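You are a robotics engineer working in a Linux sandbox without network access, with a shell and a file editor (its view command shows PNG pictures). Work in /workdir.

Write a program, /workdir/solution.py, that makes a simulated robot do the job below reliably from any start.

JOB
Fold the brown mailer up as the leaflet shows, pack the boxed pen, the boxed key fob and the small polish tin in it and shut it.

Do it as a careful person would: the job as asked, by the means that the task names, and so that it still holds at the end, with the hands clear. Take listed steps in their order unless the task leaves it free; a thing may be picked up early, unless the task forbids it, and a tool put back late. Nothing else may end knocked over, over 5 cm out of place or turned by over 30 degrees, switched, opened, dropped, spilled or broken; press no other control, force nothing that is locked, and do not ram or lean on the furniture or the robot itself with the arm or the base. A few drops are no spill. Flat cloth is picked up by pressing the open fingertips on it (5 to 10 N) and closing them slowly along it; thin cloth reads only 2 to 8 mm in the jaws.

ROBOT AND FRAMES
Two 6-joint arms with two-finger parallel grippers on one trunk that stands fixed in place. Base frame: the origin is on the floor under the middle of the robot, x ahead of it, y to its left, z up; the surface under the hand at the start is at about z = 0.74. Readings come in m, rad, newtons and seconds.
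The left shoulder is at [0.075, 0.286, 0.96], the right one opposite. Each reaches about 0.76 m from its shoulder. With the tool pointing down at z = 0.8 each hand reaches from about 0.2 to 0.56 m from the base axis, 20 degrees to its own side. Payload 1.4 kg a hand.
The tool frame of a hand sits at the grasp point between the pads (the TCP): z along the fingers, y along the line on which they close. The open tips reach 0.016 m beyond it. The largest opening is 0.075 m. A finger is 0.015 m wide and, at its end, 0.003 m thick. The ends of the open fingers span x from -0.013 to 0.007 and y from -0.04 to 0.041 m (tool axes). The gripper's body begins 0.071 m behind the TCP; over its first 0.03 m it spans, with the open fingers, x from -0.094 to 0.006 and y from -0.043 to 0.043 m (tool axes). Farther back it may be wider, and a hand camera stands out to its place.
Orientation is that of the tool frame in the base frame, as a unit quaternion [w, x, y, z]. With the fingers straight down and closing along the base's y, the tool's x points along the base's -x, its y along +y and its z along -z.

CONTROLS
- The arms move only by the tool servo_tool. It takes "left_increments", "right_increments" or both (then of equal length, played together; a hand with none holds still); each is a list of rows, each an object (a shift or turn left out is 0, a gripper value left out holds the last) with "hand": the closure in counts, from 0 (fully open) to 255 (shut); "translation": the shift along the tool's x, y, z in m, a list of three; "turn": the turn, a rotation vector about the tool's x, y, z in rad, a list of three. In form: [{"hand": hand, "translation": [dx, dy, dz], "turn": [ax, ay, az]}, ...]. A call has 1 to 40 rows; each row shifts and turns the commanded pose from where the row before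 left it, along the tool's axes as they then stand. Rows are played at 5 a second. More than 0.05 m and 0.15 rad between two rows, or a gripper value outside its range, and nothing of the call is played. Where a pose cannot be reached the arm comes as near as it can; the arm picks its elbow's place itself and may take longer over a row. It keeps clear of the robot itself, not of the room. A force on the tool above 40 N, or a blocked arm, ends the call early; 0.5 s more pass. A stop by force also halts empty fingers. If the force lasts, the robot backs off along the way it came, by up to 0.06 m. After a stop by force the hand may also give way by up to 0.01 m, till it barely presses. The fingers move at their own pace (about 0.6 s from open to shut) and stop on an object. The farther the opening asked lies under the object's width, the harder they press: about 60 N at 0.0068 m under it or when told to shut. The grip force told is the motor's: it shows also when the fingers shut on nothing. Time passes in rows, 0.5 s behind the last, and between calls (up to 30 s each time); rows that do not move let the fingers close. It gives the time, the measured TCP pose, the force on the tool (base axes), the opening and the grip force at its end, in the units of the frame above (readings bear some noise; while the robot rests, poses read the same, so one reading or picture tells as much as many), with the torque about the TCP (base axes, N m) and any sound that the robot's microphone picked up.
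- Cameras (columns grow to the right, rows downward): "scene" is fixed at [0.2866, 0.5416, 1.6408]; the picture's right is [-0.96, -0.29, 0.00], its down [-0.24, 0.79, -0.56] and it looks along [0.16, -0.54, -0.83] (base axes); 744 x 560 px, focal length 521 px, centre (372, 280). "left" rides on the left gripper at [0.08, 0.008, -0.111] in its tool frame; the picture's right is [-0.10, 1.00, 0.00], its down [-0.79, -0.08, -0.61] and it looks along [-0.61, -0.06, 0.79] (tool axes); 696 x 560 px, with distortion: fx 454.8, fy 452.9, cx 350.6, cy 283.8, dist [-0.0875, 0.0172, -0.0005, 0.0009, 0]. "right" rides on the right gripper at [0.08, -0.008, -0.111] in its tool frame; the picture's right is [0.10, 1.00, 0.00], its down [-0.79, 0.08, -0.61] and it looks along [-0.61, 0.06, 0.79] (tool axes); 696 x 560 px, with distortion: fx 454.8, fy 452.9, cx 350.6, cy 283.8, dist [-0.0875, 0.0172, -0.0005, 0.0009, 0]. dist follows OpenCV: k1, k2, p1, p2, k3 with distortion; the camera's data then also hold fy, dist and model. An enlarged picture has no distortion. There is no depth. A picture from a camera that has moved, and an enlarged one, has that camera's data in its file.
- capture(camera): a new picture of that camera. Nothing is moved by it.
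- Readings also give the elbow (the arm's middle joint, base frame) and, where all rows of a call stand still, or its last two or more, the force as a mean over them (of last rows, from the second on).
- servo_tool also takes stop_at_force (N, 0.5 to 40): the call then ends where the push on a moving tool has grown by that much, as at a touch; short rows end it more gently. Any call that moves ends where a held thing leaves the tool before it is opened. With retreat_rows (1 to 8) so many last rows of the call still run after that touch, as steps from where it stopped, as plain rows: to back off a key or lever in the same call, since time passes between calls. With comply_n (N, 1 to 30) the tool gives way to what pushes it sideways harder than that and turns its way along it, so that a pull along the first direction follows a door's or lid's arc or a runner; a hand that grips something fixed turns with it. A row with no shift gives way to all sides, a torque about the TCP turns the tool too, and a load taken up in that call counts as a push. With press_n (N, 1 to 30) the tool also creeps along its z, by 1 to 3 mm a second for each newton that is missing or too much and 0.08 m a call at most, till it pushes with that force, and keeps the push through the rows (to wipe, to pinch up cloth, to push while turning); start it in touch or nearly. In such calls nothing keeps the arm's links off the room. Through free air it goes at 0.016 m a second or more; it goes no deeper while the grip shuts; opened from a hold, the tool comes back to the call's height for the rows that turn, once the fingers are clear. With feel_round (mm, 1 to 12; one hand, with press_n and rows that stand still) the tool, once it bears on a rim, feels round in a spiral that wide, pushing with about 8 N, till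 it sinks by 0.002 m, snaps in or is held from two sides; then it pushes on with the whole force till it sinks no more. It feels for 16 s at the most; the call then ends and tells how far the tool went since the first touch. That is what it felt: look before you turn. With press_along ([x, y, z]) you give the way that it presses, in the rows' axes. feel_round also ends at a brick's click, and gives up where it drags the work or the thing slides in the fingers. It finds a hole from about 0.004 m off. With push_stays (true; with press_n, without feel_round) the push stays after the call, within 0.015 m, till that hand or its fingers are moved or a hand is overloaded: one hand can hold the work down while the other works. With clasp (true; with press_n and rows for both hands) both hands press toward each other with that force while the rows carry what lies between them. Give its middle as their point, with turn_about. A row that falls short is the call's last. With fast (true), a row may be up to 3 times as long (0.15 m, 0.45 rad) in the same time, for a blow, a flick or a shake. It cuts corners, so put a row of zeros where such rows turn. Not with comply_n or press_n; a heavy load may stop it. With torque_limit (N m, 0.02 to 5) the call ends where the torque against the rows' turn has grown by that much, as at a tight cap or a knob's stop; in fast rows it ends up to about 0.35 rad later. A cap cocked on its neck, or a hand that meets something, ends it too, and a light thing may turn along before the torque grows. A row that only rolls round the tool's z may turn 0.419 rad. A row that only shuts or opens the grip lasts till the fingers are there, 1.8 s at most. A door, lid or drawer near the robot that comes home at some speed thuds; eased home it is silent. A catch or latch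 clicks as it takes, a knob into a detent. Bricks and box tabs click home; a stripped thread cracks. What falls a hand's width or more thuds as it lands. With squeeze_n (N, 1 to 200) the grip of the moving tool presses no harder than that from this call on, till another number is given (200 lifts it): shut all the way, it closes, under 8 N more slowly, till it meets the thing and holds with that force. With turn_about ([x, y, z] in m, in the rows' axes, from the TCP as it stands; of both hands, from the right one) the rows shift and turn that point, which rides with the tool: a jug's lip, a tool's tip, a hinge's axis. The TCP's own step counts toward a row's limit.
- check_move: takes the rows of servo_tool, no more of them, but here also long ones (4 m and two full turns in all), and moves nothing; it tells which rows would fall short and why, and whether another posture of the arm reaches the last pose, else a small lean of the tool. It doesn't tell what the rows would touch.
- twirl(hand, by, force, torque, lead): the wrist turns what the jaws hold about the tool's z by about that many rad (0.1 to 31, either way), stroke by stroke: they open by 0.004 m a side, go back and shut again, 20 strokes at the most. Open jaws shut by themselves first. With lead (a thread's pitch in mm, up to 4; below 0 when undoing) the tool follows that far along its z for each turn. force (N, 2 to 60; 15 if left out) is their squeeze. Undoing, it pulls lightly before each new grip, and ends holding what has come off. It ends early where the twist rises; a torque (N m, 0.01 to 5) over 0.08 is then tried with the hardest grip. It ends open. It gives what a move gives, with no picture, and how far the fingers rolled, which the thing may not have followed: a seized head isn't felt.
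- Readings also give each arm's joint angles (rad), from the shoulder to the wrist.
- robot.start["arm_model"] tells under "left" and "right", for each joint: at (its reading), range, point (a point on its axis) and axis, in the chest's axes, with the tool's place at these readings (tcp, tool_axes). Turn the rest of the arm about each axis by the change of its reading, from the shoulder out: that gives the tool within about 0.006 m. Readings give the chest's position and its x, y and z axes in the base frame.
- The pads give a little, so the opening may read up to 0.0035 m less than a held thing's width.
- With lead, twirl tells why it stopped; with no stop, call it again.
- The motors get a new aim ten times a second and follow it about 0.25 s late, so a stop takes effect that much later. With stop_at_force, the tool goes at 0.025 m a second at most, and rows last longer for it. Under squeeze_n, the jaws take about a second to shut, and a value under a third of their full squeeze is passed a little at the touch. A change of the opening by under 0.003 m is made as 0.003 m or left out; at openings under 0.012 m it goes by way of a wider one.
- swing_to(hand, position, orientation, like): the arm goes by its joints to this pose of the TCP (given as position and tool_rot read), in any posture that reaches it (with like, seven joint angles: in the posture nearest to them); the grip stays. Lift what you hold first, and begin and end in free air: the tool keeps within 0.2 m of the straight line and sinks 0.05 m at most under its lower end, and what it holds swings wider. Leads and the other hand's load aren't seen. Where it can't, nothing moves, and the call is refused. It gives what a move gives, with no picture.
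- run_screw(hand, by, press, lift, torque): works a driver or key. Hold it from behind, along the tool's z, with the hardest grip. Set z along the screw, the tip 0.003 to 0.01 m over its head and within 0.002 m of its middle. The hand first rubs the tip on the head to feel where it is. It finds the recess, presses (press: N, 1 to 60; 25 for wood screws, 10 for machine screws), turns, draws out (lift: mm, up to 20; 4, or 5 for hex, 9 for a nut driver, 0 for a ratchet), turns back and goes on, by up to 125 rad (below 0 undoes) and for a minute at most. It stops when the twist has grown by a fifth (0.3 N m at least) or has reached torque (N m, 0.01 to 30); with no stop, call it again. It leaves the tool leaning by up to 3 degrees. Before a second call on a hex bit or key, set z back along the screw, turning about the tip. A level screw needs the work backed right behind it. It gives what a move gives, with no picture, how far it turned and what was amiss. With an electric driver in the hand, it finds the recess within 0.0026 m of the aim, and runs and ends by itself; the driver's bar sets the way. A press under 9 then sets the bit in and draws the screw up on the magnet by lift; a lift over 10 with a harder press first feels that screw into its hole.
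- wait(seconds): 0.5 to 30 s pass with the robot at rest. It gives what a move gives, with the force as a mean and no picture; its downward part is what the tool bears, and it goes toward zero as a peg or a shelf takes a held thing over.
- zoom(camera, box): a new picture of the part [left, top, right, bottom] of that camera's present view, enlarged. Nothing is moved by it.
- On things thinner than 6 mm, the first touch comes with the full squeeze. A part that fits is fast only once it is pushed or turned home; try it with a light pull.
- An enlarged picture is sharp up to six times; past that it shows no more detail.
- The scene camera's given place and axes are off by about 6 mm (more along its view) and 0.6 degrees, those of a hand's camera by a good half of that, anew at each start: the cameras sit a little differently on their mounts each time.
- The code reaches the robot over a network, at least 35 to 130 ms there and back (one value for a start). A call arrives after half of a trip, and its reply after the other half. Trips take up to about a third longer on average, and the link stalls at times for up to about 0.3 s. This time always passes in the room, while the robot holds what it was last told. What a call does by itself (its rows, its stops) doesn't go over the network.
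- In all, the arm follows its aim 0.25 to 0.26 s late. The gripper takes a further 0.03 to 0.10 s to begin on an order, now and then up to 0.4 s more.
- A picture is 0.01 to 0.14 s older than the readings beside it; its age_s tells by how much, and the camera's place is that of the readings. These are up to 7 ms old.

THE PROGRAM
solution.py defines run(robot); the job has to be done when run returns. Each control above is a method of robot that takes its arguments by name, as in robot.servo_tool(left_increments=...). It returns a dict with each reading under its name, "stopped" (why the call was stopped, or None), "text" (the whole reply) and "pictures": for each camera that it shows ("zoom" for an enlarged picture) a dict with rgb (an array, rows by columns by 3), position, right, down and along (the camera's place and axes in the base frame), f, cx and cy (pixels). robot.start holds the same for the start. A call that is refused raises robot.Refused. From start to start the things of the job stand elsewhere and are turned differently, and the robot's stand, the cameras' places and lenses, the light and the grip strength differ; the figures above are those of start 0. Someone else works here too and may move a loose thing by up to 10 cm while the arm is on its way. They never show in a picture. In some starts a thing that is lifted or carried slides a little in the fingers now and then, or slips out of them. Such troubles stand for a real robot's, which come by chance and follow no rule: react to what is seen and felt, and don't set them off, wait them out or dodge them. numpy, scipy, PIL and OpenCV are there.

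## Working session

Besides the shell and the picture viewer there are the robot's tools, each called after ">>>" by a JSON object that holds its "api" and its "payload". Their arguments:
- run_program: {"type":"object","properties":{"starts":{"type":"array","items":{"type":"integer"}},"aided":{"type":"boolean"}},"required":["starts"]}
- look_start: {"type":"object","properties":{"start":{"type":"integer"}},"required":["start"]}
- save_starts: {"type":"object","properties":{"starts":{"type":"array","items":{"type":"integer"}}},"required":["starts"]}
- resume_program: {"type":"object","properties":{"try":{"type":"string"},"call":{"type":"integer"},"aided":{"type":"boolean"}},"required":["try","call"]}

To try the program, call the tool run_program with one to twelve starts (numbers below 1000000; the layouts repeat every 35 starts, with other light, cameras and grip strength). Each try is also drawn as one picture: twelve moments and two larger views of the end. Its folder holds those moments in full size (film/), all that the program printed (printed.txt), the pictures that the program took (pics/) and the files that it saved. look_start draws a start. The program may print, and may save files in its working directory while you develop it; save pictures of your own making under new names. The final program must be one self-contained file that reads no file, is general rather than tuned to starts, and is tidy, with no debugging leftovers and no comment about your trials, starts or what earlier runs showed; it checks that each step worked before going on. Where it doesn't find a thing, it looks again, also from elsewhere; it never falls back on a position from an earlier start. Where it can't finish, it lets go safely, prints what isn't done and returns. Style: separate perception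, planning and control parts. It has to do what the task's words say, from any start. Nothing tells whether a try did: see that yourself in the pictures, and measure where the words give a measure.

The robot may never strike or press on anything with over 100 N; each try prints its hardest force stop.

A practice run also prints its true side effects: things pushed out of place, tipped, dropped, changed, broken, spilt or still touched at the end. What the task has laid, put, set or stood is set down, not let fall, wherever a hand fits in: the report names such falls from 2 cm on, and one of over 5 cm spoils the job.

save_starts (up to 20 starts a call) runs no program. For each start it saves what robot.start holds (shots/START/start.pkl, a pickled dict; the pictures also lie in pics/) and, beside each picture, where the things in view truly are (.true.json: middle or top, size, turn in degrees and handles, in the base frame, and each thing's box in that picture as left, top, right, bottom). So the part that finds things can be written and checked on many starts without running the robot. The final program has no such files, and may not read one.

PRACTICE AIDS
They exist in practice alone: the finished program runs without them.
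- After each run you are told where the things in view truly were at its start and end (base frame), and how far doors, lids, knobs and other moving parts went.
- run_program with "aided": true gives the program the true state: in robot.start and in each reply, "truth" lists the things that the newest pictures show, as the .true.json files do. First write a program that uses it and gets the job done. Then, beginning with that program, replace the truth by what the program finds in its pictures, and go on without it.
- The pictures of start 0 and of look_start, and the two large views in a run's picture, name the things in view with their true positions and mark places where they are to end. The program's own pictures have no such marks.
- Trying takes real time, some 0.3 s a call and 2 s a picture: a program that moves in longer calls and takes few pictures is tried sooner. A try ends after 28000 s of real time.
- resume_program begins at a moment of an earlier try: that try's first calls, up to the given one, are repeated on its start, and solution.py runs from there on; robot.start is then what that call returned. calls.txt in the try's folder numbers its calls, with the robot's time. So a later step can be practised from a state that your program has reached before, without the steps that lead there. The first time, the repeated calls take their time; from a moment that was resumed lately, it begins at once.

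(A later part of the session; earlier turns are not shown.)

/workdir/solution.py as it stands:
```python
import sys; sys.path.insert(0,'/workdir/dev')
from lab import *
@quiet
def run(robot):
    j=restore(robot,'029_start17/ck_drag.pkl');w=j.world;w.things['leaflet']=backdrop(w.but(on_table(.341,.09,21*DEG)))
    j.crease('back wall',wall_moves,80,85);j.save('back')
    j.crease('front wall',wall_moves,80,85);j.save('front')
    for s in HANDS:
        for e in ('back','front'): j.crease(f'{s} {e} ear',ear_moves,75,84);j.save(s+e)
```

```bash
cd /workdir; cat src/moves.py
```

```text
from plan import *
# ======================================================================================================================
# Planning: moves on the mailer. Each holds many candidates side by side until one is picked.
# ======================================================================================================================

KEPT_SHARE, ELASTIC = 0.6, 12
STIFFNESS = 0.6
HOLDING = 10
TIP_CORNERS = np.array([(x, y, TIP) for x in (0.0055, -0.005) for y in (0.0025, -0.0025)])


def tip_against(turn, point, direction):
    """Pose of the shut gripper whose tip, coming along the direction, just touches the plane through the point."""
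    lead = (turned(np.swapaxes(turn, -1, -2), direction) @ TIP_CORNERS.T).max(-1, keepdims=True)
    lead = lead - TIP * (turn[..., 2] * direction).sum(-1, keepdims=True)
    return pose(turn, point - direction * lead) @ shift(-Z * TIP)


def crease_torque(name):
    """Torque at which a crease gives way."""
    outline = PANELS[name].outline
    on_crease = np.abs((outline - PANELS[name].hinge[:2]) @ PANELS[name].outward[:2]) < 1e-4
    return STIFFNESS * np.ptp(outline[on_crease] @ PANELS[name].axis[:2])


class Move:
    """Candidates for a move of one hand; the attributes named in varied hold a row for each."""
    varied = ()
    liking = 0

    def pick(self, which):
        move = type(self).__new__(type(self))
        move.__dict__.update(self.__dict__)
        for name in self.varied:
            setattr(move, name, getattr(self, name)[which])
        return move

    def stations(self):
        raise NotImplementedError

    def swept(self):
        """Spheres of the picked candidate's arm all along the move."""
        return np.array([station.spheres(self.hand, ...) for station in self.stations()])


class Press(Move):
    """The shut fingertips press on a level panel while the world goes through the given states."""
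    varied = ('turn', 'spot', 'liking')
    width = 0

    def __init__(self, hand, worlds, spots, likings=0):
        turns = orientations(62.5, 12.5)
        which, where = grid(range(len(turns)), range(len(spots)))
        self.hand, self.worlds = hand, worlds
        self.turn, self.spot = turns[which], np.c_[spots, np.full(len(spots), CARD)][where]
        self.liking = -0.15 * self.turn[:, 2, 2] + np.broadcast_to(likings, len(spots))[where]

    def at(self, place, height=0.0):
        return tip_against(self.turn, apply(place, self.spot) + Z * height, -Z)

    def clear(self, place):
        return self.at(place, 0.009) @ shift(-Z * 0.04)

    def strain(self, move):
        """How near the mailer is to spinning or tipping under this hold during the other hand's move."""
        place, worst = self.worlds[0].place, 0
        for point, force in move.loads():
            point, force = apply(inv(place), point), turned(inv(place), force)
            moment = np.cross(point - self.spot, force)
            bearing = self.spot[..., 0] + moment[..., 1] / (HOLDING - force[2])
            worst = np.maximum(worst, np.abs(moment[..., 2]) + 10 * np.maximum(np.abs(bearing) - 0.045, 0))
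        return worst

    def stations(self):
        touch = [name for name, frame in self.worlds[0].frames().items() if frame[2, 2] > 0.999] + ['table']
        return ([Station(self.at(world.place), 0, world, touch) for world in self.worlds[::-1]]
                + [Station(self.clear(world.place), 0, world) for world in (self.worlds[0], self.worlds[-1])])


class Sweep(Move):
    """A fingertip turns a panel about its crease by way of a spot on that panel or on one that it carries."""

    def __init__(self, hand, world, name, carrier, end):
        self.hand, self.world, self.name, self.carrier = hand, world, name, carrier
        self.start, self.end = world.folds[name], end
        self.way = np.sign(end - self.start)

    def bent(self, angle):
        """The share of its full torque with which the crease resists."""
        return np.clip((angle - self.start) / (ELASTIC + 0.6 * self.start), -1, 1)

    def world_at(self, angle, loaded=True):
        """The world with the panel at this angle, and the creases that pass the push on bent a little."""
        folds, name = {self.name: angle}, self.carrier
        while name != self.name and loaded:
            folds[name] = self.world.folds[name] + self.bent(angle) * (5 + 4 * np.cos(min(angle, 90) * DEG))
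            name = PANELS[name].parent
        return self.world.but(folds=folds)

    def turn_at(self, angle):
        return rot(self.world.crease(self.name)[1], self.follow * (angle - self.start) * DEG) @ self.turn

    def rest(self):
        """Where the panel is expected to come to rest."""
        return max(self.start, KEPT_SHARE * (self.end - ELASTIC)) if self.way > 0 else self.start

    def angles(self):
        return np.linspace(self.start, self.end, int(abs(self.end - self.start) / 22) + 2)

    def worlds(self):
        return [self.world_at(angle) for angle in self.angles()] + [self.world_at(self.rest(), False)]

    def loads(self):
        return [(apply(self.world_at(a).frames()[self.carrier], self.spot), self.push(a)) for a in self.angles()]

    def lever(self, angle):
        """From the crease to the spot."""
        point, axis = self.world.crease(self.name)
        arm = apply(self.world_at(angle).frames()[self.carrier], self.spot) - point
        return arm - axis * (arm @ axis)[..., None]

    def resistance(self, angle):
        """Force that it takes to keep the panel at this angle."""
        arm, torque = self.lever(angle), self.bent(angle) * crease_torque(self.name)
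        return np.cross(self.world.crease(self.name)[1], arm) * torque / (arm @ arm)


class Hook(Sweep):
    """The pad of an open finger takes a panel by its edge: by friction while it lies flat, else from behind."""
    varied = ('turn', 'follow', 'side', 'spot', 'liking')

    def __init__(self, hand, world, name, carrier, end, spots, outward, width=OPEN):
        super().__init__(hand, world, name, carrier, end)
        self.outward, self.width = unit(np.r_[outward, 0]), width
        frame = world.frames()[carrier]
        raised = apply(frame, np.r_[spots[0], 0])[2] - TABLE
        self.depth, self.on_table = np.clip(raised - 0.001, 0, 0.013), raised < 0.016
        along = turned(frame, np.cross(Z, self.outward))
        level = unit(np.cross(along, Z))
        if raised < GAP_TO_HOOK:
            choices = (10, 14), np.arange(-15, 16, 5), (-5, 0, 5), (0.6, 0.9)
        elif self.start < 30:
            choices = (10, 20, 30), np.arange(-30, 31, 10), (-5, 0, 5), (0.15, 0.3, 0.5)
        else:
            choices = np.arange(-15, 61, 15), np.arange(-60, 61, 15), (-20, 0, 20), (0, 0.25, 0.5)
        tilt, lean, skew, self.follow, facing, where = grid(*choices, (1, -1), range(len(spots)))
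        square = axes(-Z, facing[:, None] * along)
        self.turn = rot(Z, skew * DEG) @ rot(along, tilt * DEG) @ rot(level, lean * DEG) @ square
        self.side = np.sign(square[:, :, 1] @ level)
        self.spot = np.c_[spots, np.zeros(len(spots))][where]
        self.liking = -0.003 * np.abs(lean) - 0.008 * np.abs(skew) - 0.002 * np.abs(tilt - 12)
        self.liking += self.on_table * (0.4 * self.follow - 0.005 * np.abs(lean))

    def at(self, angle, off=0.0, loaded=True):
        frame, turn = self.world_at(angle, loaded).frames()[self.carrier], self.turn_at(angle)
        normal, along = frame[:3, 2], turned(frame, np.cross(Z, self.outward))
        finger = turn[..., 2] - along * (turn[..., 2] @ along)[..., None]
        finger = unit(finger - normal * np.maximum(finger @ normal, 0)[..., None])
        side = np.asarray(self.side)[..., None]
        point = apply(frame, self.spot) + finger * self.depth + turn[..., 1] * side * off
        lowest = TABLE + 0.005 * np.abs(turn[..., 2, 0])
        point[..., 2] = lowest if self.on_table and angle == self.start else np.maximum(point[..., 2], lowest)
        return pose(turn, point) @ shift(-Z * TIP - Y * side * self.width / 2)

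    def clear(self, angle):
        return self.at(angle, 0.016, False) @ shift(-Z * (0.02 + self.depth))

    def inward(self, angle):
        return -turned(self.world_at(angle).frames()[self.carrier], self.outward)

    def push(self, angle):
        """Force on the panel: what turns it, and a push towards the crease that keeps the pad on the edge."""
        slant = -self.turn_at(angle)[:, 2] @ self.world_at(angle).frames()[self.carrier][:3, 2]
        needed = 1 if self.depth < GAP_TO_HOOK - 0.001 else np.clip(2 * slant - 0.8, 0, 1)
        return self.resistance(angle) + self.inward(angle) * 3.5 * needed

    def stations(self):
        touch, reach = tuple(carried(self.name)) + ('table',), 0.018 + self.depth
        return ([Station(self.at(angle), self.width, self.world_at(angle), touch, reach) for angle in self.angles()]
                + [Station(self.clear(angle), self.width, self.world_at(angle, False))
                   for angle in (self.start, self.rest())])


class Push(Sweep):
    """The shut fingertips push on a panel's face."""
    varied = ('turn', 'follow', 'spot', 'liking')
    width, on_table = 0, False

    def __init__(self, hand, world, name, carrier, end, spots):
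        super().__init__(hand, world, name, carrier, end)
        turns = orientations(90, 18, 10)
        which, self.follow, where = grid(range(len(turns)), (0, 0.3, 0.6), range(len(spots)))
        middle = rot(world.crease(name)[1], -self.follow * (end - self.start) / 2 * DEG)
        self.turn, self.spot = middle @ turns[which], np.c_[spots, np.full(len(spots), CARD * (self.way < 0))][where]
        self.liking = -0.1 * self.follow - 0.02 * where

    def at(self, angle, off=0.0, loaded=True):
        frame = self.world_at(angle, loaded).frames()[self.carrier]
        direction = self.way * frame[:3, 2]
        return tip_against(self.turn_at(angle), apply(frame, self.spot) - direction * off, direction)

    def clear(self, angle):
        return self.at(angle, 0.016, False) @ shift(-Z * 0.03)

    def push(self, angle):
        return self.resistance(angle)

    def stations(self):
        return ([Station(self.at(angle), 0, self.world_at(angle), (self.carrier,), 0.025) for angle in self.angles()]
                + [Station(self.clear(angle), 0, self.world_at(angle, False)) for angle in (self.start, self.rest())])


def ranked(move, others=None):
    """The possible candidates, best first, with their merits."""
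    merits = rate(move.hand, move.stations(), others)
    order = np.argsort(-merits - move.liking)
    order = order[merits[order] > GOOD_ENOUGH]
    return move.pick(order), merits[order]


def best(moves, others=None):
    """The best candidate of any of the moves and its merit, or None."""
    found = [(move.pick(0), merits[0]) for move, merits in (ranked(move, others) for move in moves) if len(merits)]
    return max(found, key=lambda each: each[1] + each[0].liking, default=(None, -1))


def best_pair(move, holder, tries=14):
    """The best candidates of a move and of the other hand's hold that keep clear of each other, and their merit."""
    move, merits = ranked(move)
    if not len(merits):
        return None, None, -np.inf
    holder, hold_merits = ranked(holder)
    result, top = (None, None, -np.inf), -np.inf
    if len(hold_merits):
        some = np.unique(np.geomspace(1, len(hold_merits), 500).astype(int) - 1)
        holder, hold_merits = holder.pick(some), hold_merits[some]
        held = holder.stations()[0].spheres(holder.hand, ...)
        for k in np.unique(np.geomspace(1, len(merits), tries).astype(int) - 1):
            one = move.pick(k)
            if merits[k] + one.liking + holder.liking.max() <= top:
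                break
            both = np.minimum(np.minimum(hold_merits, merits[k]), merit(apart(held, one.swept())))
            scores = np.where(both > GOOD_ENOUGH, both + holder.liking + one.liking - holder.strain(one), -np.inf)
            if scores.max() > top:
                top, result = scores.max(), (one, holder.pick(scores.argmax()), scores.max())
    return result


class Gaze(Move):
    """The hand's camera looks at a point from free air."""
    varied = ('tools', 'liking')

    def __init__(self, hand, world, point, mount, width, distances=(0.24, 0.3), steepest=60):
        turns = orientations(steepest, 15)
        which, distance = grid(range(len(turns)), distances)
        cameras = pose(turns[which] @ rot(X, -0.12), point - turns[which][:, :, 2] * distance[:, None])
        self.hand, self.world, self.width, self.tools = hand, world, width, cameras @ inv(mount)
        self.liking = np.zeros(len(which))

    def stations(self):
        return [Station(tools, self.width, self.world) for tools in (self.tools, self.tools @ shift(Z * 0.03))]


FLOOR_SPOTS = [(x, y) for x in (-0.03, -0.01, 0.01, 0.03) for y in (-0.08, -0.03, 0.03, 0.08)]
GAP_TO_HOOK = 0.007


def side_spots(hand):
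    return [(x, y * SIGN[hand]) for x in (-0.035, -0.015, 0.015, 0.035) for y in (0.12, 0.14)]


def free_edges(name):
    """Who may take a wall by which edge: hand, panel, spots on its edge and the way outward there."""
    if name == 'back wall':
        return [('left', 'left lid wing', [(0.2372, 0.112), (0.2345, 0.1195)], (0.94, 0.34))]
    if name == 'front wall':
        return [(hand, name, [(-0.1315, y) for y in (-0.075, -0.04, 0.04, 0.075)], (-1, 0)) for hand in HANDS]
    side = name.split()[0]
    return [(side, f'{side} inner wall', [(x, 0.249 * SIGN[side]) for x in (0, -0.03, 0.03)], (0, SIGN[side]))]


def wall_moves(world, name, peak):
    """The next moves towards bending a wall to the peak angle, each with the spots where the other hand may hold."""
    options = []
    for hand, carrier, spots, outward in free_edges(name):
        raised = apply(world.frames()[carrier], np.r_[spots[0], 0])[2] - TABLE
        if raised < GAP_TO_HOOK:
            end, width, holds = 42 if carrier == name else 30, OPEN, FLOOR_SPOTS
        elif world.folds[name] < 30 or peak < 110:
            end, width, holds = min(peak, 90), OPEN, FLOOR_SPOTS
        else:
            end, width, holds = peak, 0.032, FLOOR_SPOTS + side_spots(OTHER[hand])
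        options.append((Hook(hand, world, name, carrier, end, spots, outward, width), holds))
    return options


def ear_moves(world, name, peak):
    side, end, _ = name.split()
    spots = np.array([(0.1, 0.142), (0.115, 0.135)]) * [1 if end == 'back' else -1, SIGN[side]]
    return [(Push(side, world, name, name, peak, spots), FLOOR_SPOTS + side_spots(OTHER[side]))]


def places_between(first, last, count):
    ends = [(*place[:2, 3], heading(place)) for place in (first, last)]
    return on_table(*np.linspace(*ends, count).T)


def drag_presses(world, goal):
    """A press for each hand with which the two drag the mailer to the goal."""
    worlds = [world.but(place) for place in places_between(world.place, goal, 3)]
    presses, others = {}, None
    for hand in HANDS[::-1]:
        spots = [(x, y * SIGN[hand]) for x in (0, 0.035) for y in (0.07, 0.14, 0.21)]
        presses[hand], _ = best([Press(hand, worlds, spots, [-abs(abs(y) - 0.14) - x for x, y in spots])], others)
        if presses[hand] is None:
            raise Trouble(f'the {hand} hand cannot drag the mailer')
        others = presses[hand].swept()
    return presses
```

```bash
cd /workdir; cat src/ctl.py src/job.py src/see.py
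```

```text
from moves import *
from see import *
# ======================================================================================================================
# Control of the arms
# ======================================================================================================================

LINK_MASSES = ((1, 0.9, 0.08, 1.09), (2, 0.8, 0.2, 1.27), (3, 0.47, 0.38, 1.3), (4, 0.4, 0.42, 1.284),
               (5, 0.7, 0.48, 1.28))
GAINS = np.array([80, 80, 80, 10, 10, 10])
FLEX = np.array([0, 0.06, 0.06, 0.55, 0.55, 0]) * DEG
PLAY = np.array([0.15, 0.11, 0.05, 0.04, 0.13, 0.14]) * DEG
DROOP = np.array([0, 0.003, 0.003, 0, 0, 0])


class Arm:
    """Turns true tool poses into commands for soft joints with friction, and readings into true tool poses."""

    def __init__(self, hand, chain, reply):
        self.hand, self.chain, self.nominal = hand, chain, Chain(hand)
        self.mount, self.load, self.opening = camera_mount(hand), np.zeros(3), OPEN
        self.lead, self.slack = np.zeros(6), np.zeros(6)
        self.motors = np.delete(reply[f'{hand}_joint angles'], 2)
        self.read(reply)
        self.command, self.goal = self.reading, self.tool

    def read(self, reply):
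        w, x, y, z = reply[f'{self.hand}_tool_rot']
        self.reading = pose(Rotation.from_quat([x, y, z, w]).as_matrix(), reply[f'{self.hand}_position'])
        self.width = reply[f'{self.hand}_width']
        motors = np.delete(reply[f'{self.hand}_joint angles'], 2)
        tool, weights = self.nominal.tool(motors), np.repeat([4, 0.8], 3)
        error = np.r_[self.reading[:3, 3] - tool[:3, 3], rotvec(self.reading[:3, :3] @ tool[:3, :3].T)]
        jacobian = self.nominal.jacobian(motors) * weights[:, None]
        motors = motors + np.linalg.solve(jacobian.T @ jacobian + np.eye(6), jacobian.T @ (error * weights))
        moved = motors - self.motors
        self.slack = np.clip(self.slack + np.where(np.abs(moved) > 0.0015, moved / PLAY, 0), -1, 1)
        self.motors = motors

    def weight(self, joints):
        """Torque of the arm's own weight on each joint."""
        links, (points, directions) = self.nominal.links(joints), self.nominal.joint_lines(joints)
        torque = np.zeros(6)
        for k, mass, x, z in LINK_MASSES:
            levers = apply(links[k], [x, 0.3 * self.chain.sign, z]) - points[:k + 1]
            torque[:k + 1] -= 9.81 * mass * np.cross(directions[:k + 1], levers)[:, 2]
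        return torque

    def effort(self, joints, force):
        return self.nominal.jacobian(joints)[:3].T @ force

    def friction(self, joints):
        """How far each joint's aim has to lead it before it moves."""
        return np.array([7, 2.3 * abs(self.weight(joints)[1]), 19, 14, 15, 15]) * 1e-3

    @property
    def joints(self):
        return self.motors + FLEX * (self.weight(self.motors) - self.effort(self.motors, self.load)) - PLAY * self.slack

    @property
    def tool(self):
        return self.chain.tool(self.joints)

    def spheres(self):
        return arm_spheres(self.chain, self.chain.solve(self.goal)[0], self.opening)

    def aims(self, path, forces):
        """Aims for the motors that take the tool along the path while it pushes with the forces."""
        aims, previous = [], self.chain.solve(self.goal)[0]
        for joints, force in zip(self.chain.solve(np.array(path))[0], forces):
            self.lead, previous = np.clip(self.lead + (joints - previous) / 0.002, -1, 1), joints
            aims.append(joints + self.lead * (self.friction(joints) + PLAY) - FLEX * self.weight(joints) - DROOP
                        + self.effort(joints, force) * (1 / GAINS + FLEX))
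        self.goal, self.load = path[-1], np.array(forces[-1], float)
        return aims

    def nudge(self):
        """An aim that takes each joint the rest of its way to the goal."""
        aim, friction = self.nominal.solve(self.command)[0], self.friction(self.motors)
        error = self.chain.solve(self.goal)[0] - self.joints
        way, off = np.sign(error), np.abs(error) > np.repeat([0.0015, 0.004], 3)
        still = self.motors + self.effort(self.motors, self.load) / GAINS
        self.lead = np.where(off, way, self.lead)
        return np.where(off, still + way * np.maximum((aim - still) * way, 0.85 * friction) + 0.8 * error, aim)


class Body:
    """Both arms and the cameras."""

    def __init__(self, robot, world):
        self.robot, self.world = robot, world
        self.arms = {hand: Arm(hand, world.chains[hand], robot.start) for hand in HANDS}
        self.sounds = []

    def call(self, name, **arguments):
        try:
            return getattr(self.robot, name)(**arguments)
        except self.robot.Refused as refusal:
            raise Trouble(f'{name} was refused: {refusal}') from refusal

    def drive(self, name, **arguments):
        reply = self.call(name, **arguments)
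        for arm in self.arms.values():
            arm.read(reply)
        self.sounds += [reply['sound']] if reply.get('sound') else []
        return reply

    def send(self, aims, widths=(), **options):
        """Play lists of motor aims and of openings, all equally long, by hand."""
        widths, steps = dict(widths), {hand: [] for hand in aims}
        previous = {hand: self.arms[hand].nominal.solve(self.arms[hand].command)[0] for hand in aims}
        for k in range(len(next(iter(aims.values())))):
            aim = {hand: np.clip(aims[hand][k], LOWEST + 0.005, HIGHEST - 0.005) for hand in aims}
            for parts in range(1, 40):
                tools = {hand: self.arms[hand].nominal.tool(np.linspace(previous[hand], aim[hand], parts + 1))
                         for hand in aims}
                if all(np.all(np.less(gap(*pair), (0.048, 0.145))) for way in tools.values() for pair in zip(way, way[1:])):
                    break
            for hand in aims:
                steps[hand] += [(tool, widths[hand][k] if hand in widths else None) for tool in tools[hand][1:]]
            previous = aim
        for first in range(0, len(next(iter(steps.values()))), 40):
            rows = {f'{hand}_increments': [self.row(self.arms[hand], *step) for step in steps[hand][first:first + 40]]
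                    for hand in aims}
            reply = self.drive('servo_tool', **rows, **options)
            short = [f'{key}: {value}' for key, value in reply.items() if 'out of reach' in key]
            if reply['stopped'] or short:
                for hand in aims:
                    self.regain(hand)
                raise Trouble(reply['stopped'] or short[0])

    @staticmethod
    def row(arm, tool, width):
        step, arm.command = untwist(inv(arm.command) @ tool), tool
        row = {'translation': step[:3].tolist(), 'turn': step[3:].tolist()}
        if width is not None:
            row['hand'], arm.opening = int(round(255 * (1 - width / OPEN))), width
        return row

    def regain(self, hand):
        """After a call that ended early, make the commanded pose a known one again."""
        arm = self.arms[hand]
        arm.command = arm.reading
        x, y, z, w = Rotation.from_matrix(arm.command[:3, :3]).as_quat()
        self.drive('swing_to', hand=hand, position=arm.command[:3, 3].tolist(), orientation=[w, x, y, z])
        arm.load, arm.lead = np.zeros(3), np.zeros(6)
        arm.goal = arm.tool

    def follow(self, hand, path, force=(0, 0, 0), width=None, **options):
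        """Move through the poses, one a row; force and width are one value or one for each pose."""
        aims = self.arms[hand].aims(path, np.broadcast_to(force, (len(path), 3)))
        self.send({hand: aims}, {} if width is None else {hand: np.broadcast_to(width, len(path))}, **options)

    def go(self, hand, *tools, step=0.01, **options):
        self.follow(hand, line(self.arms[hand].goal, tools, step), **options)

    def bear(self, hand, force):
        """Change the tool's push gradually."""
        arm = self.arms[hand]
        self.follow(hand, [arm.goal] * 3, np.linspace(arm.load, force, 4)[1:])

    def grip(self, hand, width, **options):
        arm = self.arms[hand]
        self.follow(hand, [arm.goal] * 4, arm.load, width, **options)

    def settle(self, hand, tolerance=0.0015, tries=3):
        arm = self.arms[hand]
        for _ in range(tries):
            if gap(arm.tool @ shift(Z * TIP), arm.goal @ shift(Z * TIP))[0] > tolerance:
                self.send({hand: [arm.nudge()]})

    def travel(self, hand, tool, width=None):
        """Go to a pose through free air."""
        arm = self.arms[hand]
        width = arm.opening if width is None else width
        start, goal = arm.chain.solve(np.array([arm.goal, tool]))[0]
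        legs = route(self.world, hand, start, goal, max(width, arm.opening), self.arms[OTHER[hand]].spheres())
        joints = np.concatenate([np.r_[leg[:-2:2], leg[-2:]] for leg in legs])
        self.follow(hand, list(arm.chain.tool(joints)), width=width)

    def look(self, camera):
        return View(self.call('capture', camera=camera)['pictures'][camera])

    def zoom(self, camera, box):
        return View(self.call('zoom', camera=camera, box=[int(edge) for edge in box])['pictures']['zoom'])
from ctl import *
from vis import find_blank, fit_flat, find_tips, fit_mount
# ======================================================================================================================
# The job
# ======================================================================================================================

PARKED = {'left': pose(rot(Z, 0.9) @ rot(Y, -0.3) @ axes(-Z, -X), [0.29, 0.58, 0.97]),
          'right': pose(rot(Z, -0.2) @ rot(Y, -0.3) @ axes(-Z, -X), [0.36, -0.4, 0.97])}


def fit_chain(chain, mount, sightings):
    """Joint offsets and base pose that best explain where the camera was seen to be."""
    spread = np.repeat([0.015, 0.05, 0.012, 0.008], 3)
    joints, cameras, weights = map(np.array, zip(*sightings))

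    def misfit(values):
        chain.offset = values[:6] * spread[:6]
        chain.base = shift(chain.points[0]) @ twist(values[6:] * spread[6:]) @ shift(-chain.points[0])
        errors = inv(cameras) @ chain.tool(joints) @ mount
        errors = np.c_[errors[:, :3, 3], rotvec(errors[:, :3, :3])]
        return np.r_[values, (weights @ errors[..., None]).ravel()]

    return misfit(least_squares(misfit, np.zeros(12), loss='soft_l1', f_scale=2, max_nfev=30).x)[12:].reshape(-1, 6)


class Job:
    def __init__(self, robot):
        self.world = World()
        self.body = Body(robot, self.world)
        self.arms = self.body.arms

    def park(self, hand):
        self.body.travel(hand, PARKED[hand])

    def calibrate(self, hand):
        arm, place = self.arms[hand], self.world.place
        options = [ranked(Gaze(hand, self.world, apply(place, [x, y * SIGN[hand], 0]), arm.mount, OPEN, steepest=45),
                          self.arms[OTHER[hand]].spheres())
                   for x, y in ((0, 0.1), (0.12, 0.06), (0, -0.05))]
        tools = np.concatenate([gaze.tools[merits > 0.8] for gaze, merits in options])
        joints = arm.chain.solve(tools)[0] * [1.5, 1.5, 1.5, 1, 1, 0.6]
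        chosen = [np.linalg.norm(joints - joints.mean(0), axis=1).argmin()]
        while len(chosen) < 7:
            chosen.append(np.linalg.norm(joints[:, None] - joints[chosen], axis=2).min(1).argmax())
        views, postures = [], []
        for k in sorted(chosen, key=lambda k: joints[k, 5]):
            self.body.travel(hand, tools[k], OPEN)
            views.append(self.body.look(hand))
            postures.append(arm.joints)
        arm.mount = fit_mount(views[0], find_tips(views, hand), hand)
        for coarse in (True, False):
            sightings, info = [], []
            for view, joints in zip(views, postures):
                camera, weight, _, count, share = fit_flat(view, inv(place) @ arm.chain.tool(joints) @ arm.mount, coarse,
                                                           (14, 9, 6, 4, 3, 3) if coarse else (8, 5, 3, 3))
                info.append((count, round(float(share), 2)))
                if count > 50 and share > 0.6:
                    spread = np.linalg.inv(weight + np.eye(6)) + np.diag(np.repeat([0.0007, 0.002], 3) ** 2)
                    sightings.append((joints, place @ camera, np.linalg.cholesky(np.linalg.inv(spread)).T))
            errors = fit_chain(arm.chain, arm.mount, sightings)
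        print(hand, info, np.linalg.norm(errors, axis=1), arm.chain.offset / DEG)
        arm.goal = arm.tool
        self.park(hand)

    holder = None

    def make_room(self, move):
        """Park the other arm if it is in the way of the move."""
        other = OTHER[move.hand]
        if apart(move.swept(), self.arms[other].spheres()).min() < 0.015:
            self.park(other)

    def press(self, press, force):
        body, hand, place = self.body, press.hand, self.world.place
        self.make_room(press)
        body.travel(hand, press.clear(place), 0)
        body.go(hand, press.at(place, 0.006))
        body.settle(hand, 0.003, 1)
        body.go(hand, press.at(place, -0.001), step=0.003)
        body.bear(hand, -Z * force)

    def lift_off(self, hand):
        lifted = shift(Z * 0.01) @ self.arms[hand].goal
        self.body.bear(hand, np.zeros(3))
        self.body.go(hand, lifted, lifted @ shift(-Z * 0.04))

    def let_go(self):
        holder, self.holder = self.holder, None
        if holder:
            self.lift_off(holder.hand)

    def drag(self, goal):
        self.let_go()
        presses = drag_presses(self.world, goal)
        for press in presses.values():
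            self.tell(press)
            self.press(press, 5)
        start = self.world.place
        count = int(max(gap(start @ shift(Y * y), goal @ shift(Y * y))[0] for y in (-0.2, 0.2)) / 0.008) + 4
        aims = {}
        for hand, press in presses.items():
            path = [press.at(place, -0.001) for place in places_between(start, goal, count)]
            pull = 2 * unit(path[-1][:3, 3] - path[0][:3, 3]) - 5 * Z
            aims[hand] = self.arms[hand].aims(path + path[-1:], [pull] * count + [-5 * Z])
        self.body.send(aims)
        self.world.place = goal
        for hand in HANDS:
            self.lift_off(hand)

    def brace(self, options):
        """Choose among the moves, and hold the mailer for it unless the present hold will do."""
        if self.holder:
            hand = self.holder.hand
            held = self.arms[hand].spheres()
            usable = [move for move, spots in options if move.hand != hand and tuple(self.holder.spot[:2]) in spots
                      and min(world.clearance(held, self.holder.stations()[0].touch) for world in move.worlds()) > 0.006]
            move, quality = best(usable, held)
            if move and quality - self.holder.strain(move) > 0.3:
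                return move
        pairs = [best_pair(move, Press(OTHER[move.hand], move.worlds(), spots)) for move, spots in options]
        move, holder, quality = max(pairs, key=lambda pair: pair[2])
        if move is None:
            raise Trouble(f'no way to fold the {options[0][0].name}')
        self.let_go()
        self.tell(holder, quality)
        self.press(holder, HOLDING)
        self.holder = holder
        return move

    def crease(self, name, moves, least, aim):
        """Bend a panel until it stays at the least angle or more."""
        peak = aim / KEPT_SHARE + ELASTIC
        for _ in range(7):
            if self.world.folds[name] >= least:
                return
            move = self.brace(moves(self.world, name, peak))
            self.tell(move)
            self.fold(move)
            self.sync(move.hand)
            if move.end == peak:
                peak = min(peak + max(aim - self.world.folds[name] - 2, 0) / KEPT_SHARE, peak + 20, 178)
        raise Trouble(f'the {name} does not stay folded')

    def sweep(self, move):
        """Follow the panel's arc in stages; returns the angle at which the finger stopped."""
        arm, pace = self.arms[move.hand], 0.004 / np.linalg.norm(move.lever(move.start)) / DEG
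        angles = np.linspace(move.start, move.end, int(abs(move.end - move.start) / pace) + 2)[1:]
        for stage in np.array_split(angles, len(angles) // 20 + 1):
            self.body.follow(move.hand, [move.at(a) for a in stage], [move.push(a) for a in stage])
            error = apply(arm.tool, Z * TIP) - apply(arm.goal, Z * TIP)
            self.note('stage', move)
            if isinstance(move, Hook) and error @ move.inward(stage[-1]) > 0.012:
                return stage[-1]
        self.body.settle(move.hand)
        self.note('settled', move)
        return move.end

    def fold(self, move):
        body, hand = self.body, move.hand
        body.travel(hand, move.clear(move.start), move.width)
        near = move.at(move.start, 0.015)
        if move.on_table:
            body.go(hand, shift(Z * 0.005) @ near)
            body.settle(hand)
            body.go(hand, shift(-Z * 0.002) @ near, step=0.003)
            body.bear(hand, -2 * Z)
            body.go(hand, shift(-Z * 0.002) @ move.at(move.start), step=0.003, force=-2 * Z)
            body.bear(hand, move.push(move.start) - Z)
        else:
            body.go(hand, near)
            body.settle(hand, 0.002, 2)
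            body.go(hand, move.at(move.start), step=0.004)
            body.bear(hand, move.push(move.start))
        self.note('in', move)
        peak = self.sweep(move)
        back = min(move.rest(), peak)
        shares = np.linspace(1, 0, 9)[1:]
        body.follow(hand, [move.at(back + (peak - back) * share, 0, False) for share in shares],
                    [move.push(peak) * share ** 2 for share in shares])
        body.go(hand, move.at(back, 0.016, False), move.clear(back))
        self.world.folds[move.name] = back
        self.note('off', move)
from box import *
import sys; sys.path.insert(0,'/workdir/dev')
from vis import View, mount as camera_mount
```

```bash
cd /workdir; cat dev/lab.py dev/dry.py last.sh; cat dev/vis.py
```

```text
import sys,pickle,traceback,functools,time
sys.path.insert(0,'/workdir/src');sys.path.insert(0,'/workdir/dev')
from job import *
np.set_printoptions(precision=1,suppress=True,linewidth=220)
SHORT={n:''.join(w[0] for w in n.split()).upper()+('g' if 'wing' in n else '') for n in PANELS}
class Spy:
    "counts calls and keeps the truth"
    def __init__(s,robot,n=0,truth=None):
        s.robot=robot;s.n=n;s.truth=truth or {};s.start=robot.start;s.Refused=robot.Refused;s.note(robot.start)
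    def note(s,r):
        s.clock=r.get('clock',s.__dict__.get('clock',0));s.fresh=set()
        for t in r.get('truth') or []: k=t['name'].replace('brown mailer ','');s.truth[k]=t;s.fresh.add(k)
    def __getattr__(s,name):
        def f(**kw):
            s.n+=1;r=getattr(s.robot,name)(**kw);s.note(r);s.last=r
            if r.get('sound'): print('   sound',s.n,r['sound'])
            return r
        return f
class Lab(Job):
    @property
    def spy(s): return s.body.robot
    def tplace(s):
        t=s.spy.truth['brown mailer'];return on_table(*t['centre'][:2],(t['yaw']+90)*DEG)
    def state(s):
        t=s.spy.truth;m=t['brown mailer']
        return '(%.3f %.3f %.3f y%d t%d) '%(*m['centre'],m['yaw']+90,m['tilt'])+' '.join('%s%s%.0f'%(SHORT[n],'=' if n in s.spy.fresh else '~',t[n]['now']) for n in PANELS if n in t and abs(t[n]['now'])>1.5)
    def note(s,tag,move=None):
        e=''
        if move is not None:
            a=s.arms[move.hand];e=s.world.place[:3,:3].T@(apply(a.tool,Z*TIP)-apply(a.goal,Z*TIP))*1e3
        print(' ',tag,s.spy.n,'%.0fs'%s.spy.clock,e,s.state())
    def sync(s,cam='scene'):
        if cam: s.body.look(cam)
        if cam!='scene': s.body.look('scene')
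        t=s.spy.truth
        for n in PANELS:
            if n in t: s.world.folds[n]=t[n]['now']
        P=s.tplace();D=inv(s.world.place)@P@s.fix
        if np.abs(D[:2,3]).max()>.0015 or abs(heading(D))>1.1*DEG: s.world.place=P@s.fix
        if 'order board' in t:
            b=t['order board'];s.world.things['board']=Slab.block(on_table(*b['centre'][:2],b['yaw']*DEG),.13,.25,.036)
    def begin(s):
        v=View(s.spy.start['pictures']['scene']);s.world.place=M=find_blank(v)[0]
        s.world.things['leaflet']=backdrop(s.world)
        for h in HANDS: s.park(h)
        s.world.place=s.tplace();s.fix=np.eye(4)
        Pc=apply(inv(v.T)@M,[.09,0,0]);c=v.px(Pc);r=v.f[0]*.28/Pc[2]
        v=s.body.zoom('scene',np.clip([c[0]-r*1.33,c[1]-r,c[0]+r*1.33,c[1]+r],0,[v.w,v.h,v.w,v.h]))
        s.sync()
        for h in HANDS: s.calibrate(h)
        s.sync();print(s.spy.truth.keys()-PANELS.keys())
    def save(s,name):
        spy=s.spy;s.body.robot=None;pickle.dump((s.__dict__,spy.n,spy.truth),open(f'ck_{name}.pkl','wb'));s.body.robot=spy;print('CK',name,spy.n)
    def tell(s,m,merit=None):
        if m is None: print('NO MOVE');raise Trouble('no move')
        R=s.world.place[:3,:3].T@m.turn
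        print(type(m).__name__,m.hand,getattr(m,'name',''),'%.0f'%getattr(m,'end',0),'z',R[:,2]*10,'x',R[:,0]*10,'spot',m.spot*1e3,'f',getattr(m,'follow',''),'' if merit is None else '%.2f'%merit)
def restore(robot,path,cls=Lab):
    d,n,truth=pickle.load(open('/workdir/runs/'+path,'rb'));j=cls.__new__(cls);j.__dict__.update(d);j.body.robot=Spy(robot,n,truth);return j
def quiet(f):
    @functools.wraps(f)
    def g(robot):
        out=sys.stdout;sys.stdout=open('log.txt','w',buffering=1);t=time.time()
        try: f(robot)
        except Exception as e:
            print(''.join(traceback.format_exception(e)[-4:])[-900:]);out.write('EXC '+repr(e)[:200]+'\n')
        finally: print('real %.0f'%(time.time()-t));sys.stdout=out
    return g
def load(path):
    d,n,truth=pickle.load(open('/workdir/runs/'+path,'rb'));j=Lab.__new__(Lab);j.__dict__.update(d);j.truth=truth;return j
def why(move,n=4,others=None):
    "the limiting item of the best candidates"
    h=move.hand;st=move.stations();ch=st[0].world.chains[h];sol=[ch.solve(s.tools) for s in st];mg=np.min([m for q,m in sol],0)
    me=rate(h,st,others);print('cands',len(mg),'reachable',(mg>.05).sum(),'ok',(me>GOOD_ENOUGH).sum())
    for k in np.argsort(-np.where(mg>.05,2+me,mg))[:n]:
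        items=[]
        for i,s in enumerate(st):
            sp=s.spheres(h,k);spared=DEPTHS>TIP-s.reach
            for name,sl in {**s.world.slabs(),'stand':STAND}.items():
                d=sl.distance(sp)+(spared if name in s.touch else 0)-RADII+(name=='stand')*(DEPTHS<-.5);items.append((d.min(),i,name,DEPTHS[d.argmin()]))
            d=sp[:,2]-TABLE-RADII+(spared if 'table' in s.touch else 0);items.append((d.min(),i,'table',DEPTHS[d.argmin()]))
        R=st[0].world.place[:3,:3].T@st[0].tools[k][:3,:3];w=min(items)
        print('  merit %.2f margin %.2f z'%(me[k],mg[k]),R[:,2]*10,'x',R[:,0]*10,'%.4f st%d %s depth %.3f'%w)
"runs solution.run against an ideal robot, to catch errors before a real try"
import sys,os,numpy as np,pickle;sys.path.insert(0,'/workdir');sys.path.insert(0,'/workdir/dev')
os.makedirs('/tmp/dry',exist_ok=True);os.chdir('/tmp/dry')
import lab;from lab import *
class R:
    start={};Refused=KeyError
def send(s,aims,widths=(),**o):
    s.robot.n+=1;s.robot.clock+=.5+.2*len(next(iter(aims.values())))
    for h in aims:
        a=s.arms[h]
        if h in dict(widths): a.opening=a.width=dict(widths)[h][-1]
        m=min(a.chain.solve(a.goal)[1],1)
        if m<0: print('UNREACH',h,m)
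Body.send=send;Arm.tool=property(lambda s:s.goal);Body.look=lambda s,c:None;Body.drive=lambda s,*a,**k:{}
Lab.sync=lambda s,*a,**k:None;Lab.note=lambda s,*a,**k:None
import solution;solution.run(R());print(open('log.txt').read()[-int(sys.argv[1]) if len(sys.argv)>1 else -2500:])
#!/bin/bash
d=$(ls -d /workdir/runs/* | tail -1); echo $d; cat $d/log.txt
import numpy as np,cv2
from kin import *
from model import *
FLAT_P,FLAT_N=flat_edges()
class View:
    def __init__(s,pic):
        s.T=pose(np.linalg.svd(np.c_[pic['right'],pic['down'],pic['along']])[0]@np.linalg.svd(np.c_[pic['right'],pic['down'],pic['along']])[2],pic['position'])
        s.f=np.array([pic['f'],pic.get('fy',pic['f'])]);s.c=np.array([pic['cx'],pic['cy']])-.5
        rgb=np.ascontiguousarray(pic['rgb'])
        s.valid=np.ones(rgb.shape[:2],np.uint8)
        if pic.get('dist') is not None and np.any(pic['dist']):
            K=np.array([[s.f[0],0,s.c[0]],[0,s.f[1],s.c[1]],[0,0,1]])
            rgb=cv2.undistort(rgb,K,np.asarray(pic['dist'],float))
        s.rgb=rgb;s.h,s.w=rgb.shape[:2]
        x=cv2.GaussianBlur(rgb.astype(np.float32),(0,0),.8);s.x=x
        s.F=x[...,0]-x[...,2]
        g=cv2.GaussianBlur(x,(0,0),1.2)
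        dark=((g.max(2)<110)&(g[...,0]-g[...,2]<.16*g.max(2)+4)).astype(np.uint8)
        s.dark=cv2.morphologyEx(dark,cv2.MORPH_OPEN,np.ones((9,9),np.uint8))
        s.hidden=cv2.dilate(s.dark,np.ones((11,11),np.uint8))
        s.hidden[:3]=s.hidden[-3:]=1;s.hidden[:,:3]=s.hidden[:,-3:]=1
    def px(s,Pc): return Pc[...,:2]/np.maximum(Pc[...,2:],1e-3)*s.f+s.c
    def at(s,img,p,border=0):
        p=np.asarray(p,np.float32);sh=p.shape[:-1]
        if p.ndim==2: p=p[None]
        o=cv2.remap(img,p[...,0].copy(),p[...,1].copy(),cv2.INTER_LINEAR,borderMode=cv2.BORDER_CONSTANT,borderValue=border)
        return o.reshape(sh+img.shape[2:])
def small(x): return pose(rot(x[3:6]),x[:3])
def fit_flat(v,C,coarse=True,ranges=(14,9,6,4,3,3),sig=(.012,.08)):
    """C: camera pose in the blank's frame; returns the refined pose, information, rms, count"""
    C0=C.copy()
    if coarse:
        Fb=cv2.GaussianBlur(np.where(v.dark>0,0,v.F).astype(np.float32),(0,0),4);ok=1-cv2.dilate(v.dark,np.ones((21,21),np.uint8))
        gx=np.clip(cv2.Sobel(Fb,cv2.CV_32F,1,0)/8,-5,5)*ok;gy=np.clip(cv2.Sobel(Fb,cv2.CV_32F,0,1)/8,-5,5)*ok
        best=(-1e9,C)
        sh=np.arange(-72,73,4);S=np.stack(np.meshgrid(sh,sh),-1).reshape(-1,1,2)
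        for roll in np.radians([-6,-4,-2,0,2,4,6]):
            Cr=C0@pose(rz(roll));Pc=app(inv(Cr),FLAT_P);p=v.px(Pc);n=v.px(app(inv(Cr),FLAT_P+FLAT_N*1e-3))-p
            k=(Pc[:,2]>.03)&(p[:,0]>-40)&(p[:,0]<v.w+40)&(p[:,1]>-40)&(p[:,1]<v.h+40)
            p=p[k];n=n[k]/np.linalg.norm(n[k],axis=1)[:,None]
            sc=-(v.at(gx,p+S)*n[:,0]+v.at(gy,p+S)*n[:,1]).sum(1);i=sc.argmax()
            if sc[i]>best[0]: best=(sc[i],Cr@pose(rot([S[i,0,1]/v.f[1],-S[i,0,0]/v.f[0],0])))
        C=best[1]
    W0=np.diag([1/sig[0]**2]*3+[1/sig[1]**2]*3)
    tang=np.c_[-FLAT_N[:,1],FLAT_N[:,0],FLAT_N[:,2]]
    for rg in ranges:
        Pc=app(inv(C),FLAT_P);p=v.px(Pc);t=v.px(app(inv(C),FLAT_P+tang*1e-3))-p
        n=np.c_[t[:,1],-t[:,0]];n/=np.linalg.norm(n,axis=1)[:,None]+1e-9
        n*=np.sign(((v.px(app(inv(C),FLAT_P+FLAT_N*1e-3))-p)*n).sum(1))[:,None]
        k=(Pc[:,2]>.03)&(v.at(v.hidden,p,1)==0)
        if k.sum()<12: return C,np.zeros((6,6)),9,0,0
        Pc=Pc[k];p=p[k];n=n[k]
        d=np.arange(-rg-1,rg+1.01,.5);q=p[:,None]+d[None,:,None]*n[:,None]
        f=v.at(v.F,q);g=(f[:,:-4]-f[:,4:])*(v.at(v.hidden,q,1)[:,2:-2]==0);d=d[2:-2]
        i=np.clip((g*np.exp(-.5*(d/(rg*1.2))**2)).argmax(1),1,len(d)-2);r=np.arange(len(i))
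        a,b,c=g[r,i-1],g[r,i],g[r,i+1];off=d[i]+.5*np.clip(.5*(a-c)/np.minimum(a-2*b+c,-1e-6),-1,1)
        good=b>8
        z=Pc[:,2];J3=np.c_[n[:,0]*v.f[0]/z,n[:,1]*v.f[1]/z,-(n[:,0]*v.f[0]*Pc[:,0]+n[:,1]*v.f[1]*Pc[:,1])/z**2]
        J=np.c_[-J3,np.cross(J3,Pc)]
        D=inv(C0)@C;x0=np.r_[D[:3,3],rotvec(D[:3,:3])];x=np.zeros(6)
        for it in range(6):
            e=off-J@x;w=good/(1+(e/max(rg/4,.7))**2)**2/max(rg/3,1)**2/2
            Hh=J.T@(J*w[:,None]);x=np.linalg.solve(Hh+W0,J.T@(w*off)-W0@x0)
        C=C@small(x)
    e=off-J@x;inl=good&(np.abs(e)<1.5)
    return C,Hh,float(np.sqrt(np.mean(e[inl]**2))) if inl.any() else 9,int(inl.sum()),inl.mean()
def draw_flat(v,C):
    im=v.rgb.copy();Pc=app(inv(C),FLAT_P)
    for p in v.px(Pc[Pc[:,2]>.02]): cv2.circle(im,tuple(int(round(a*8)) for a in np.clip(p,-9e3,9e3)),10,(0,255,255),-1,cv2.LINE_AA,3)
    return im
def mount(h):
    g=1 if h=='left' else -1
    z=unit([-.6092,-.0595*g,.7908]);x=unit([-.0975*g,.9952,0])
    return pose(frame(z,x=x),[.0805,.0078*g,-.111])
APEX=np.array([.0068,.0388,.0145])
def find_tips(views,h):
    """pixel places of the two open fingertips"""
    v=views[0];g=np.mean([w.x.max(2) for w in views],0);out=[]
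    for s in(-1,1):
        p=v.px(app(inv(mount(h)),APEX*[1,s,1])).round().astype(int)
        roi=g[p[1]-40:p[1]+110,p[0]-70:p[0]+70]
        body=np.median(roi[120:145,70+s*30-5:70+s*30+5]);bg=np.median(roi[:12])
        if bg<body*1.4: return None
        m=(roi<(body+bg)/2).astype(np.uint8);m=cv2.morphologyEx(m,cv2.MORPH_OPEN,np.ones((3,3),np.uint8))
        n,lab=cv2.connectedComponents(m);k=lab[135,70+s*30]
        if k==0: return None
        m=lab==k;top=np.nonzero(m.any(1))[0][0]
        if top<3: return None
        x0=int(np.nonzero(m[top:top+3])[1].mean())
        if not 12<x0<128: return None
        sub=roi[top-3:top+6,x0-11:x0+12];bg=np.median(roi[max(top-7,0):top-2,x0-11:x0+12]);body=roi[top+5:top+9,x0-3:x0+4].min()
        a=np.clip((bg-sub)/(bg-body)*1.3-.15,0,1);wd=a.sum(1)
        cum=np.r_[0,np.cumsum(wd)];y=np.interp(12,cum,np.arange(len(cum)))-.5-2.3
        if not 25<cum[-1]<90: return None
        r=int(round(y+2));x=(a[max(r-1,0):r+2].sum(0)*np.arange(23)).sum()/a[max(r-1,0):r+2].sum()
        out.append([p[0]-70+x0-11+x,p[1]-40+top-3+y])
    return np.array(out)
def fit_mount(v,tips,h):
    X=mount(h);P=APEX*[[1,-1,1],[1,1,1]];sg=np.r_[[.003]*3,[.005]*3];x=np.zeros(6)
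    f=lambda x:(v.px(app(inv(X@small(x*sg)),P))-tips).ravel()/.5
    for _ in range(3):
        e=f(x);J=np.array([(f(x+1e-3*d)-e)/1e-3 for d in np.eye(6)]).T
        x=x-np.linalg.solve(J.T@J+np.eye(6),J.T@e+x)
    return X@small(x*sg)
def plane_pose(x,y,yaw): return pose(rz(yaw),[x,y,TABLE])
def find_blank(v,C=None):
    """search the table top for the flat blank; returns its pose"""
    C=v.T if C is None else C
    s=.005;X,Y=np.meshgrid(np.arange(-.15,1.05,s),np.arange(-.55,.95,s),indexing='ij')
    p=v.px(app(inv(C),np.stack([X,Y,0*X+TABLE+TH],-1)))
    x=v.at(cv2.GaussianBlur(v.x,(0,0),1.),p);c=(x[...,0]-x[...,2])/(x.sum(2)+30)
    ok=(x.sum(2)>120)
    n=150;best=(-1e9,)
    gx=np.clip(cv2.Sobel(c,cv2.CV_32F,0,1),-.2,.2);gy=np.clip(cv2.Sobel(c,cv2.CV_32F,1,0),-.2,.2)
    ok=cv2.erode(ok.astype(np.uint8),np.ones((3,3)));gx=cv2.GaussianBlur(gx*ok,(0,0),1);gy=cv2.GaussianBlur(gy*ok,(0,0),1)
    for a in np.radians(np.arange(-90,91,2.)):
        R=rz(a);P=np.round(FLAT_P@R.T/s).astype(int)+n//2;N=FLAT_N@R.T
        tx=np.zeros((n,n),np.float32);ty=tx.copy();np.add.at(tx,(P[:,0],P[:,1]),-N[:,0]);np.add.at(ty,(P[:,0],P[:,1]),-N[:,1])
        sc=cv2.matchTemplate(gx,tx,cv2.TM_CCORR)+cv2.matchTemplate(gy,ty,cv2.TM_CCORR);i,j=np.unravel_index(sc.argmax(),sc.shape)
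        if sc[i,j]>best[0]: best=(sc[i,j],plane_pose(X[i+n//2,0],Y[0,j+n//2],a))
    return best[1],best[0]
```

>>> {"api": "resume_program", "payload": {"try": "runs/029_start17", "call": 50, "aided": true}}

```text
start 17: the program ran to its end; ended at 278 s after 94 calls; force stops 0; side effects: mb box left dust is still touched; mb box right side is still touched; picture: runs/031_start17/film.png
truly, at the start (base frame, m): brown mailer middle [0.341, 0.09, 0.741], turned -69.0 degrees; boxed pen middle [0.413, -0.265, 0.766], turned -139.0 degrees; brown mailer inside top [0.345, 0.092, 0.743], turned -69.0 degrees; boxed key fob middle [0.37, -0.329, 0.766], turned -139.0 degrees; small polish tin middle [0.29, -0.226, 0.766], turned -139.0 degrees; brown mailer front wall middle [0.251, 0.055, 0.741], turned to 0.0 degrees (shut 90.0, open 0.0); order board middle [0.365, -0.267, 0.749], turned -139.0 degrees; brown mailer right front ear middle [0.299, -0.064, 0.741], turned to -0.0 degrees (shut 90.0, open 0.0); brown mailer right outer wall middle [0.392, -0.039, 0.741], turned to 0.0 degrees (shut 90.0, open 0.0); brown mailer left front ear middle [0.206, 0.174, 0.741], turned to -0.0 degrees (shut 90.0, open 0.0); brown mailer right inner wall middle [0.42, -0.111, 0.741], turned to 0.0 degrees (shut 90.0, open 0.0); brown mailer right wall top middle [0.406, -0.076, 0.741], turned to 0.0 degrees (shut 90.0, open 0.0); brown mailer back wall middle [0.432, 0.125, 0.741], turned to -0.0 degrees (shut 90.0, open 0.0); brown mailer left outer wall middle [0.291, 0.219, 0.741], turned to 0.0 degrees (shut 90.0, open 0.0); brown mailer right back ear middle [0.477, 0.006, 0.741], turned to 0.0 degrees (shut 90.0, open 0.0); brown mailer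 left wall top middle [0.276, 0.256, 0.741], turned to 0.0 degrees (shut 90.0, open 0.0)
truly, at the end (base frame, m): brown mailer middle [0.363, 0.132, 0.741], turned -72.0 degrees; boxed pen middle [0.413, -0.265, 0.766], turned -139.0 degrees; brown mailer inside top [0.367, 0.133, 0.743], turned -72.0 degrees; boxed key fob middle [0.37, -0.329, 0.766], turned -139.0 degrees; small polish tin middle [0.29, -0.226, 0.766], turned -139.0 degrees; brown mailer right outer wall middle [0.407, 0.0, 0.741], turned to -0.0 degrees (shut 90.0, open 0.0); brown mailer right wall top middle [0.419, -0.037, 0.741], turned to 0.1 degrees (shut 90.0, open 0.0); brown mailer left lid wing middle [0.275, 0.227, 0.795], turned to 13.0 degrees (shut 90.0, open 0.0); brown mailer right back ear middle [0.44, 0.024, 0.767], turned to -10.5 degrees (shut 90.0, open 0.0); brown mailer right lid wing middle [0.351, 0.003, 0.801], turned to 0.1 degrees (shut 90.0, open 0.0); brown mailer right inner wall middle [0.431, -0.073, 0.742], turned to -0.0 degrees (shut 90.0, open 0.0); brown mailer left front ear middle [0.232, 0.223, 0.742], turned to 0.0 degrees (shut 90.0, open 0.0); brown mailer right front ear middle [0.313, -0.019, 0.742], turned to 0.1 degrees (shut 90.0, open 0.0); brown mailer left outer wall middle [0.319, 0.264, 0.741], turned to -0.0 degrees (shut 90.0, open 0.0); brown mailer left wall top middle [0.307, 0.301, 0.742], turned to 0.0 degrees (shut 90.0, open 0.0); brown mailer lid middle [0.314, 0.116, 0.801], turned to 24.5 degrees (shut 90.0, open 0.0)
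truly, parts that move: brown mailer front wall turns from 90 (shut) to 0 (open) degrees: 0 at the start, 0 to 0 on the way, 0 at the end; brown mailer right front ear turns from 90 (shut) to 0 (open) degrees: -0 at the start, -0 to 0.1 on the way, 0.1 at the end; brown mailer right outer wall turns from 90 (shut) to 0 (open) degrees: 0 at the start, 0 to 0 on the way, -0 at the end; brown mailer left front ear turns from 90 (shut) to 0 (open) degrees: -0 at the start, -0 to -0 on the way, 0 at the end; brown mailer right inner wall turns from 90 (shut) to 0 (open) degrees: 0 at the start, 0 to 0 on the way, -0 at the end; brown mailer right wall top turns from 90 (shut) to 0 (open) degrees: 0 at the start, 0 to 0.1 on the way, 0.1 at the end; brown mailer back wall turns from 90 (shut) to 0 (open) degrees: -0 at the start, -0 to 84.9 on the way, 33.2 at the end; brown mailer left outer wall turns from 90 (shut) to 0 (open) degrees: 0 at the start, 0 to 0 on the way, -0 at the end
EXC Trouble("left hand out of reach, approached as far as the arm can: row 1 (row 1: the arm would meet the robot's body; short by 0.008 m and 0.035 rad)")
```

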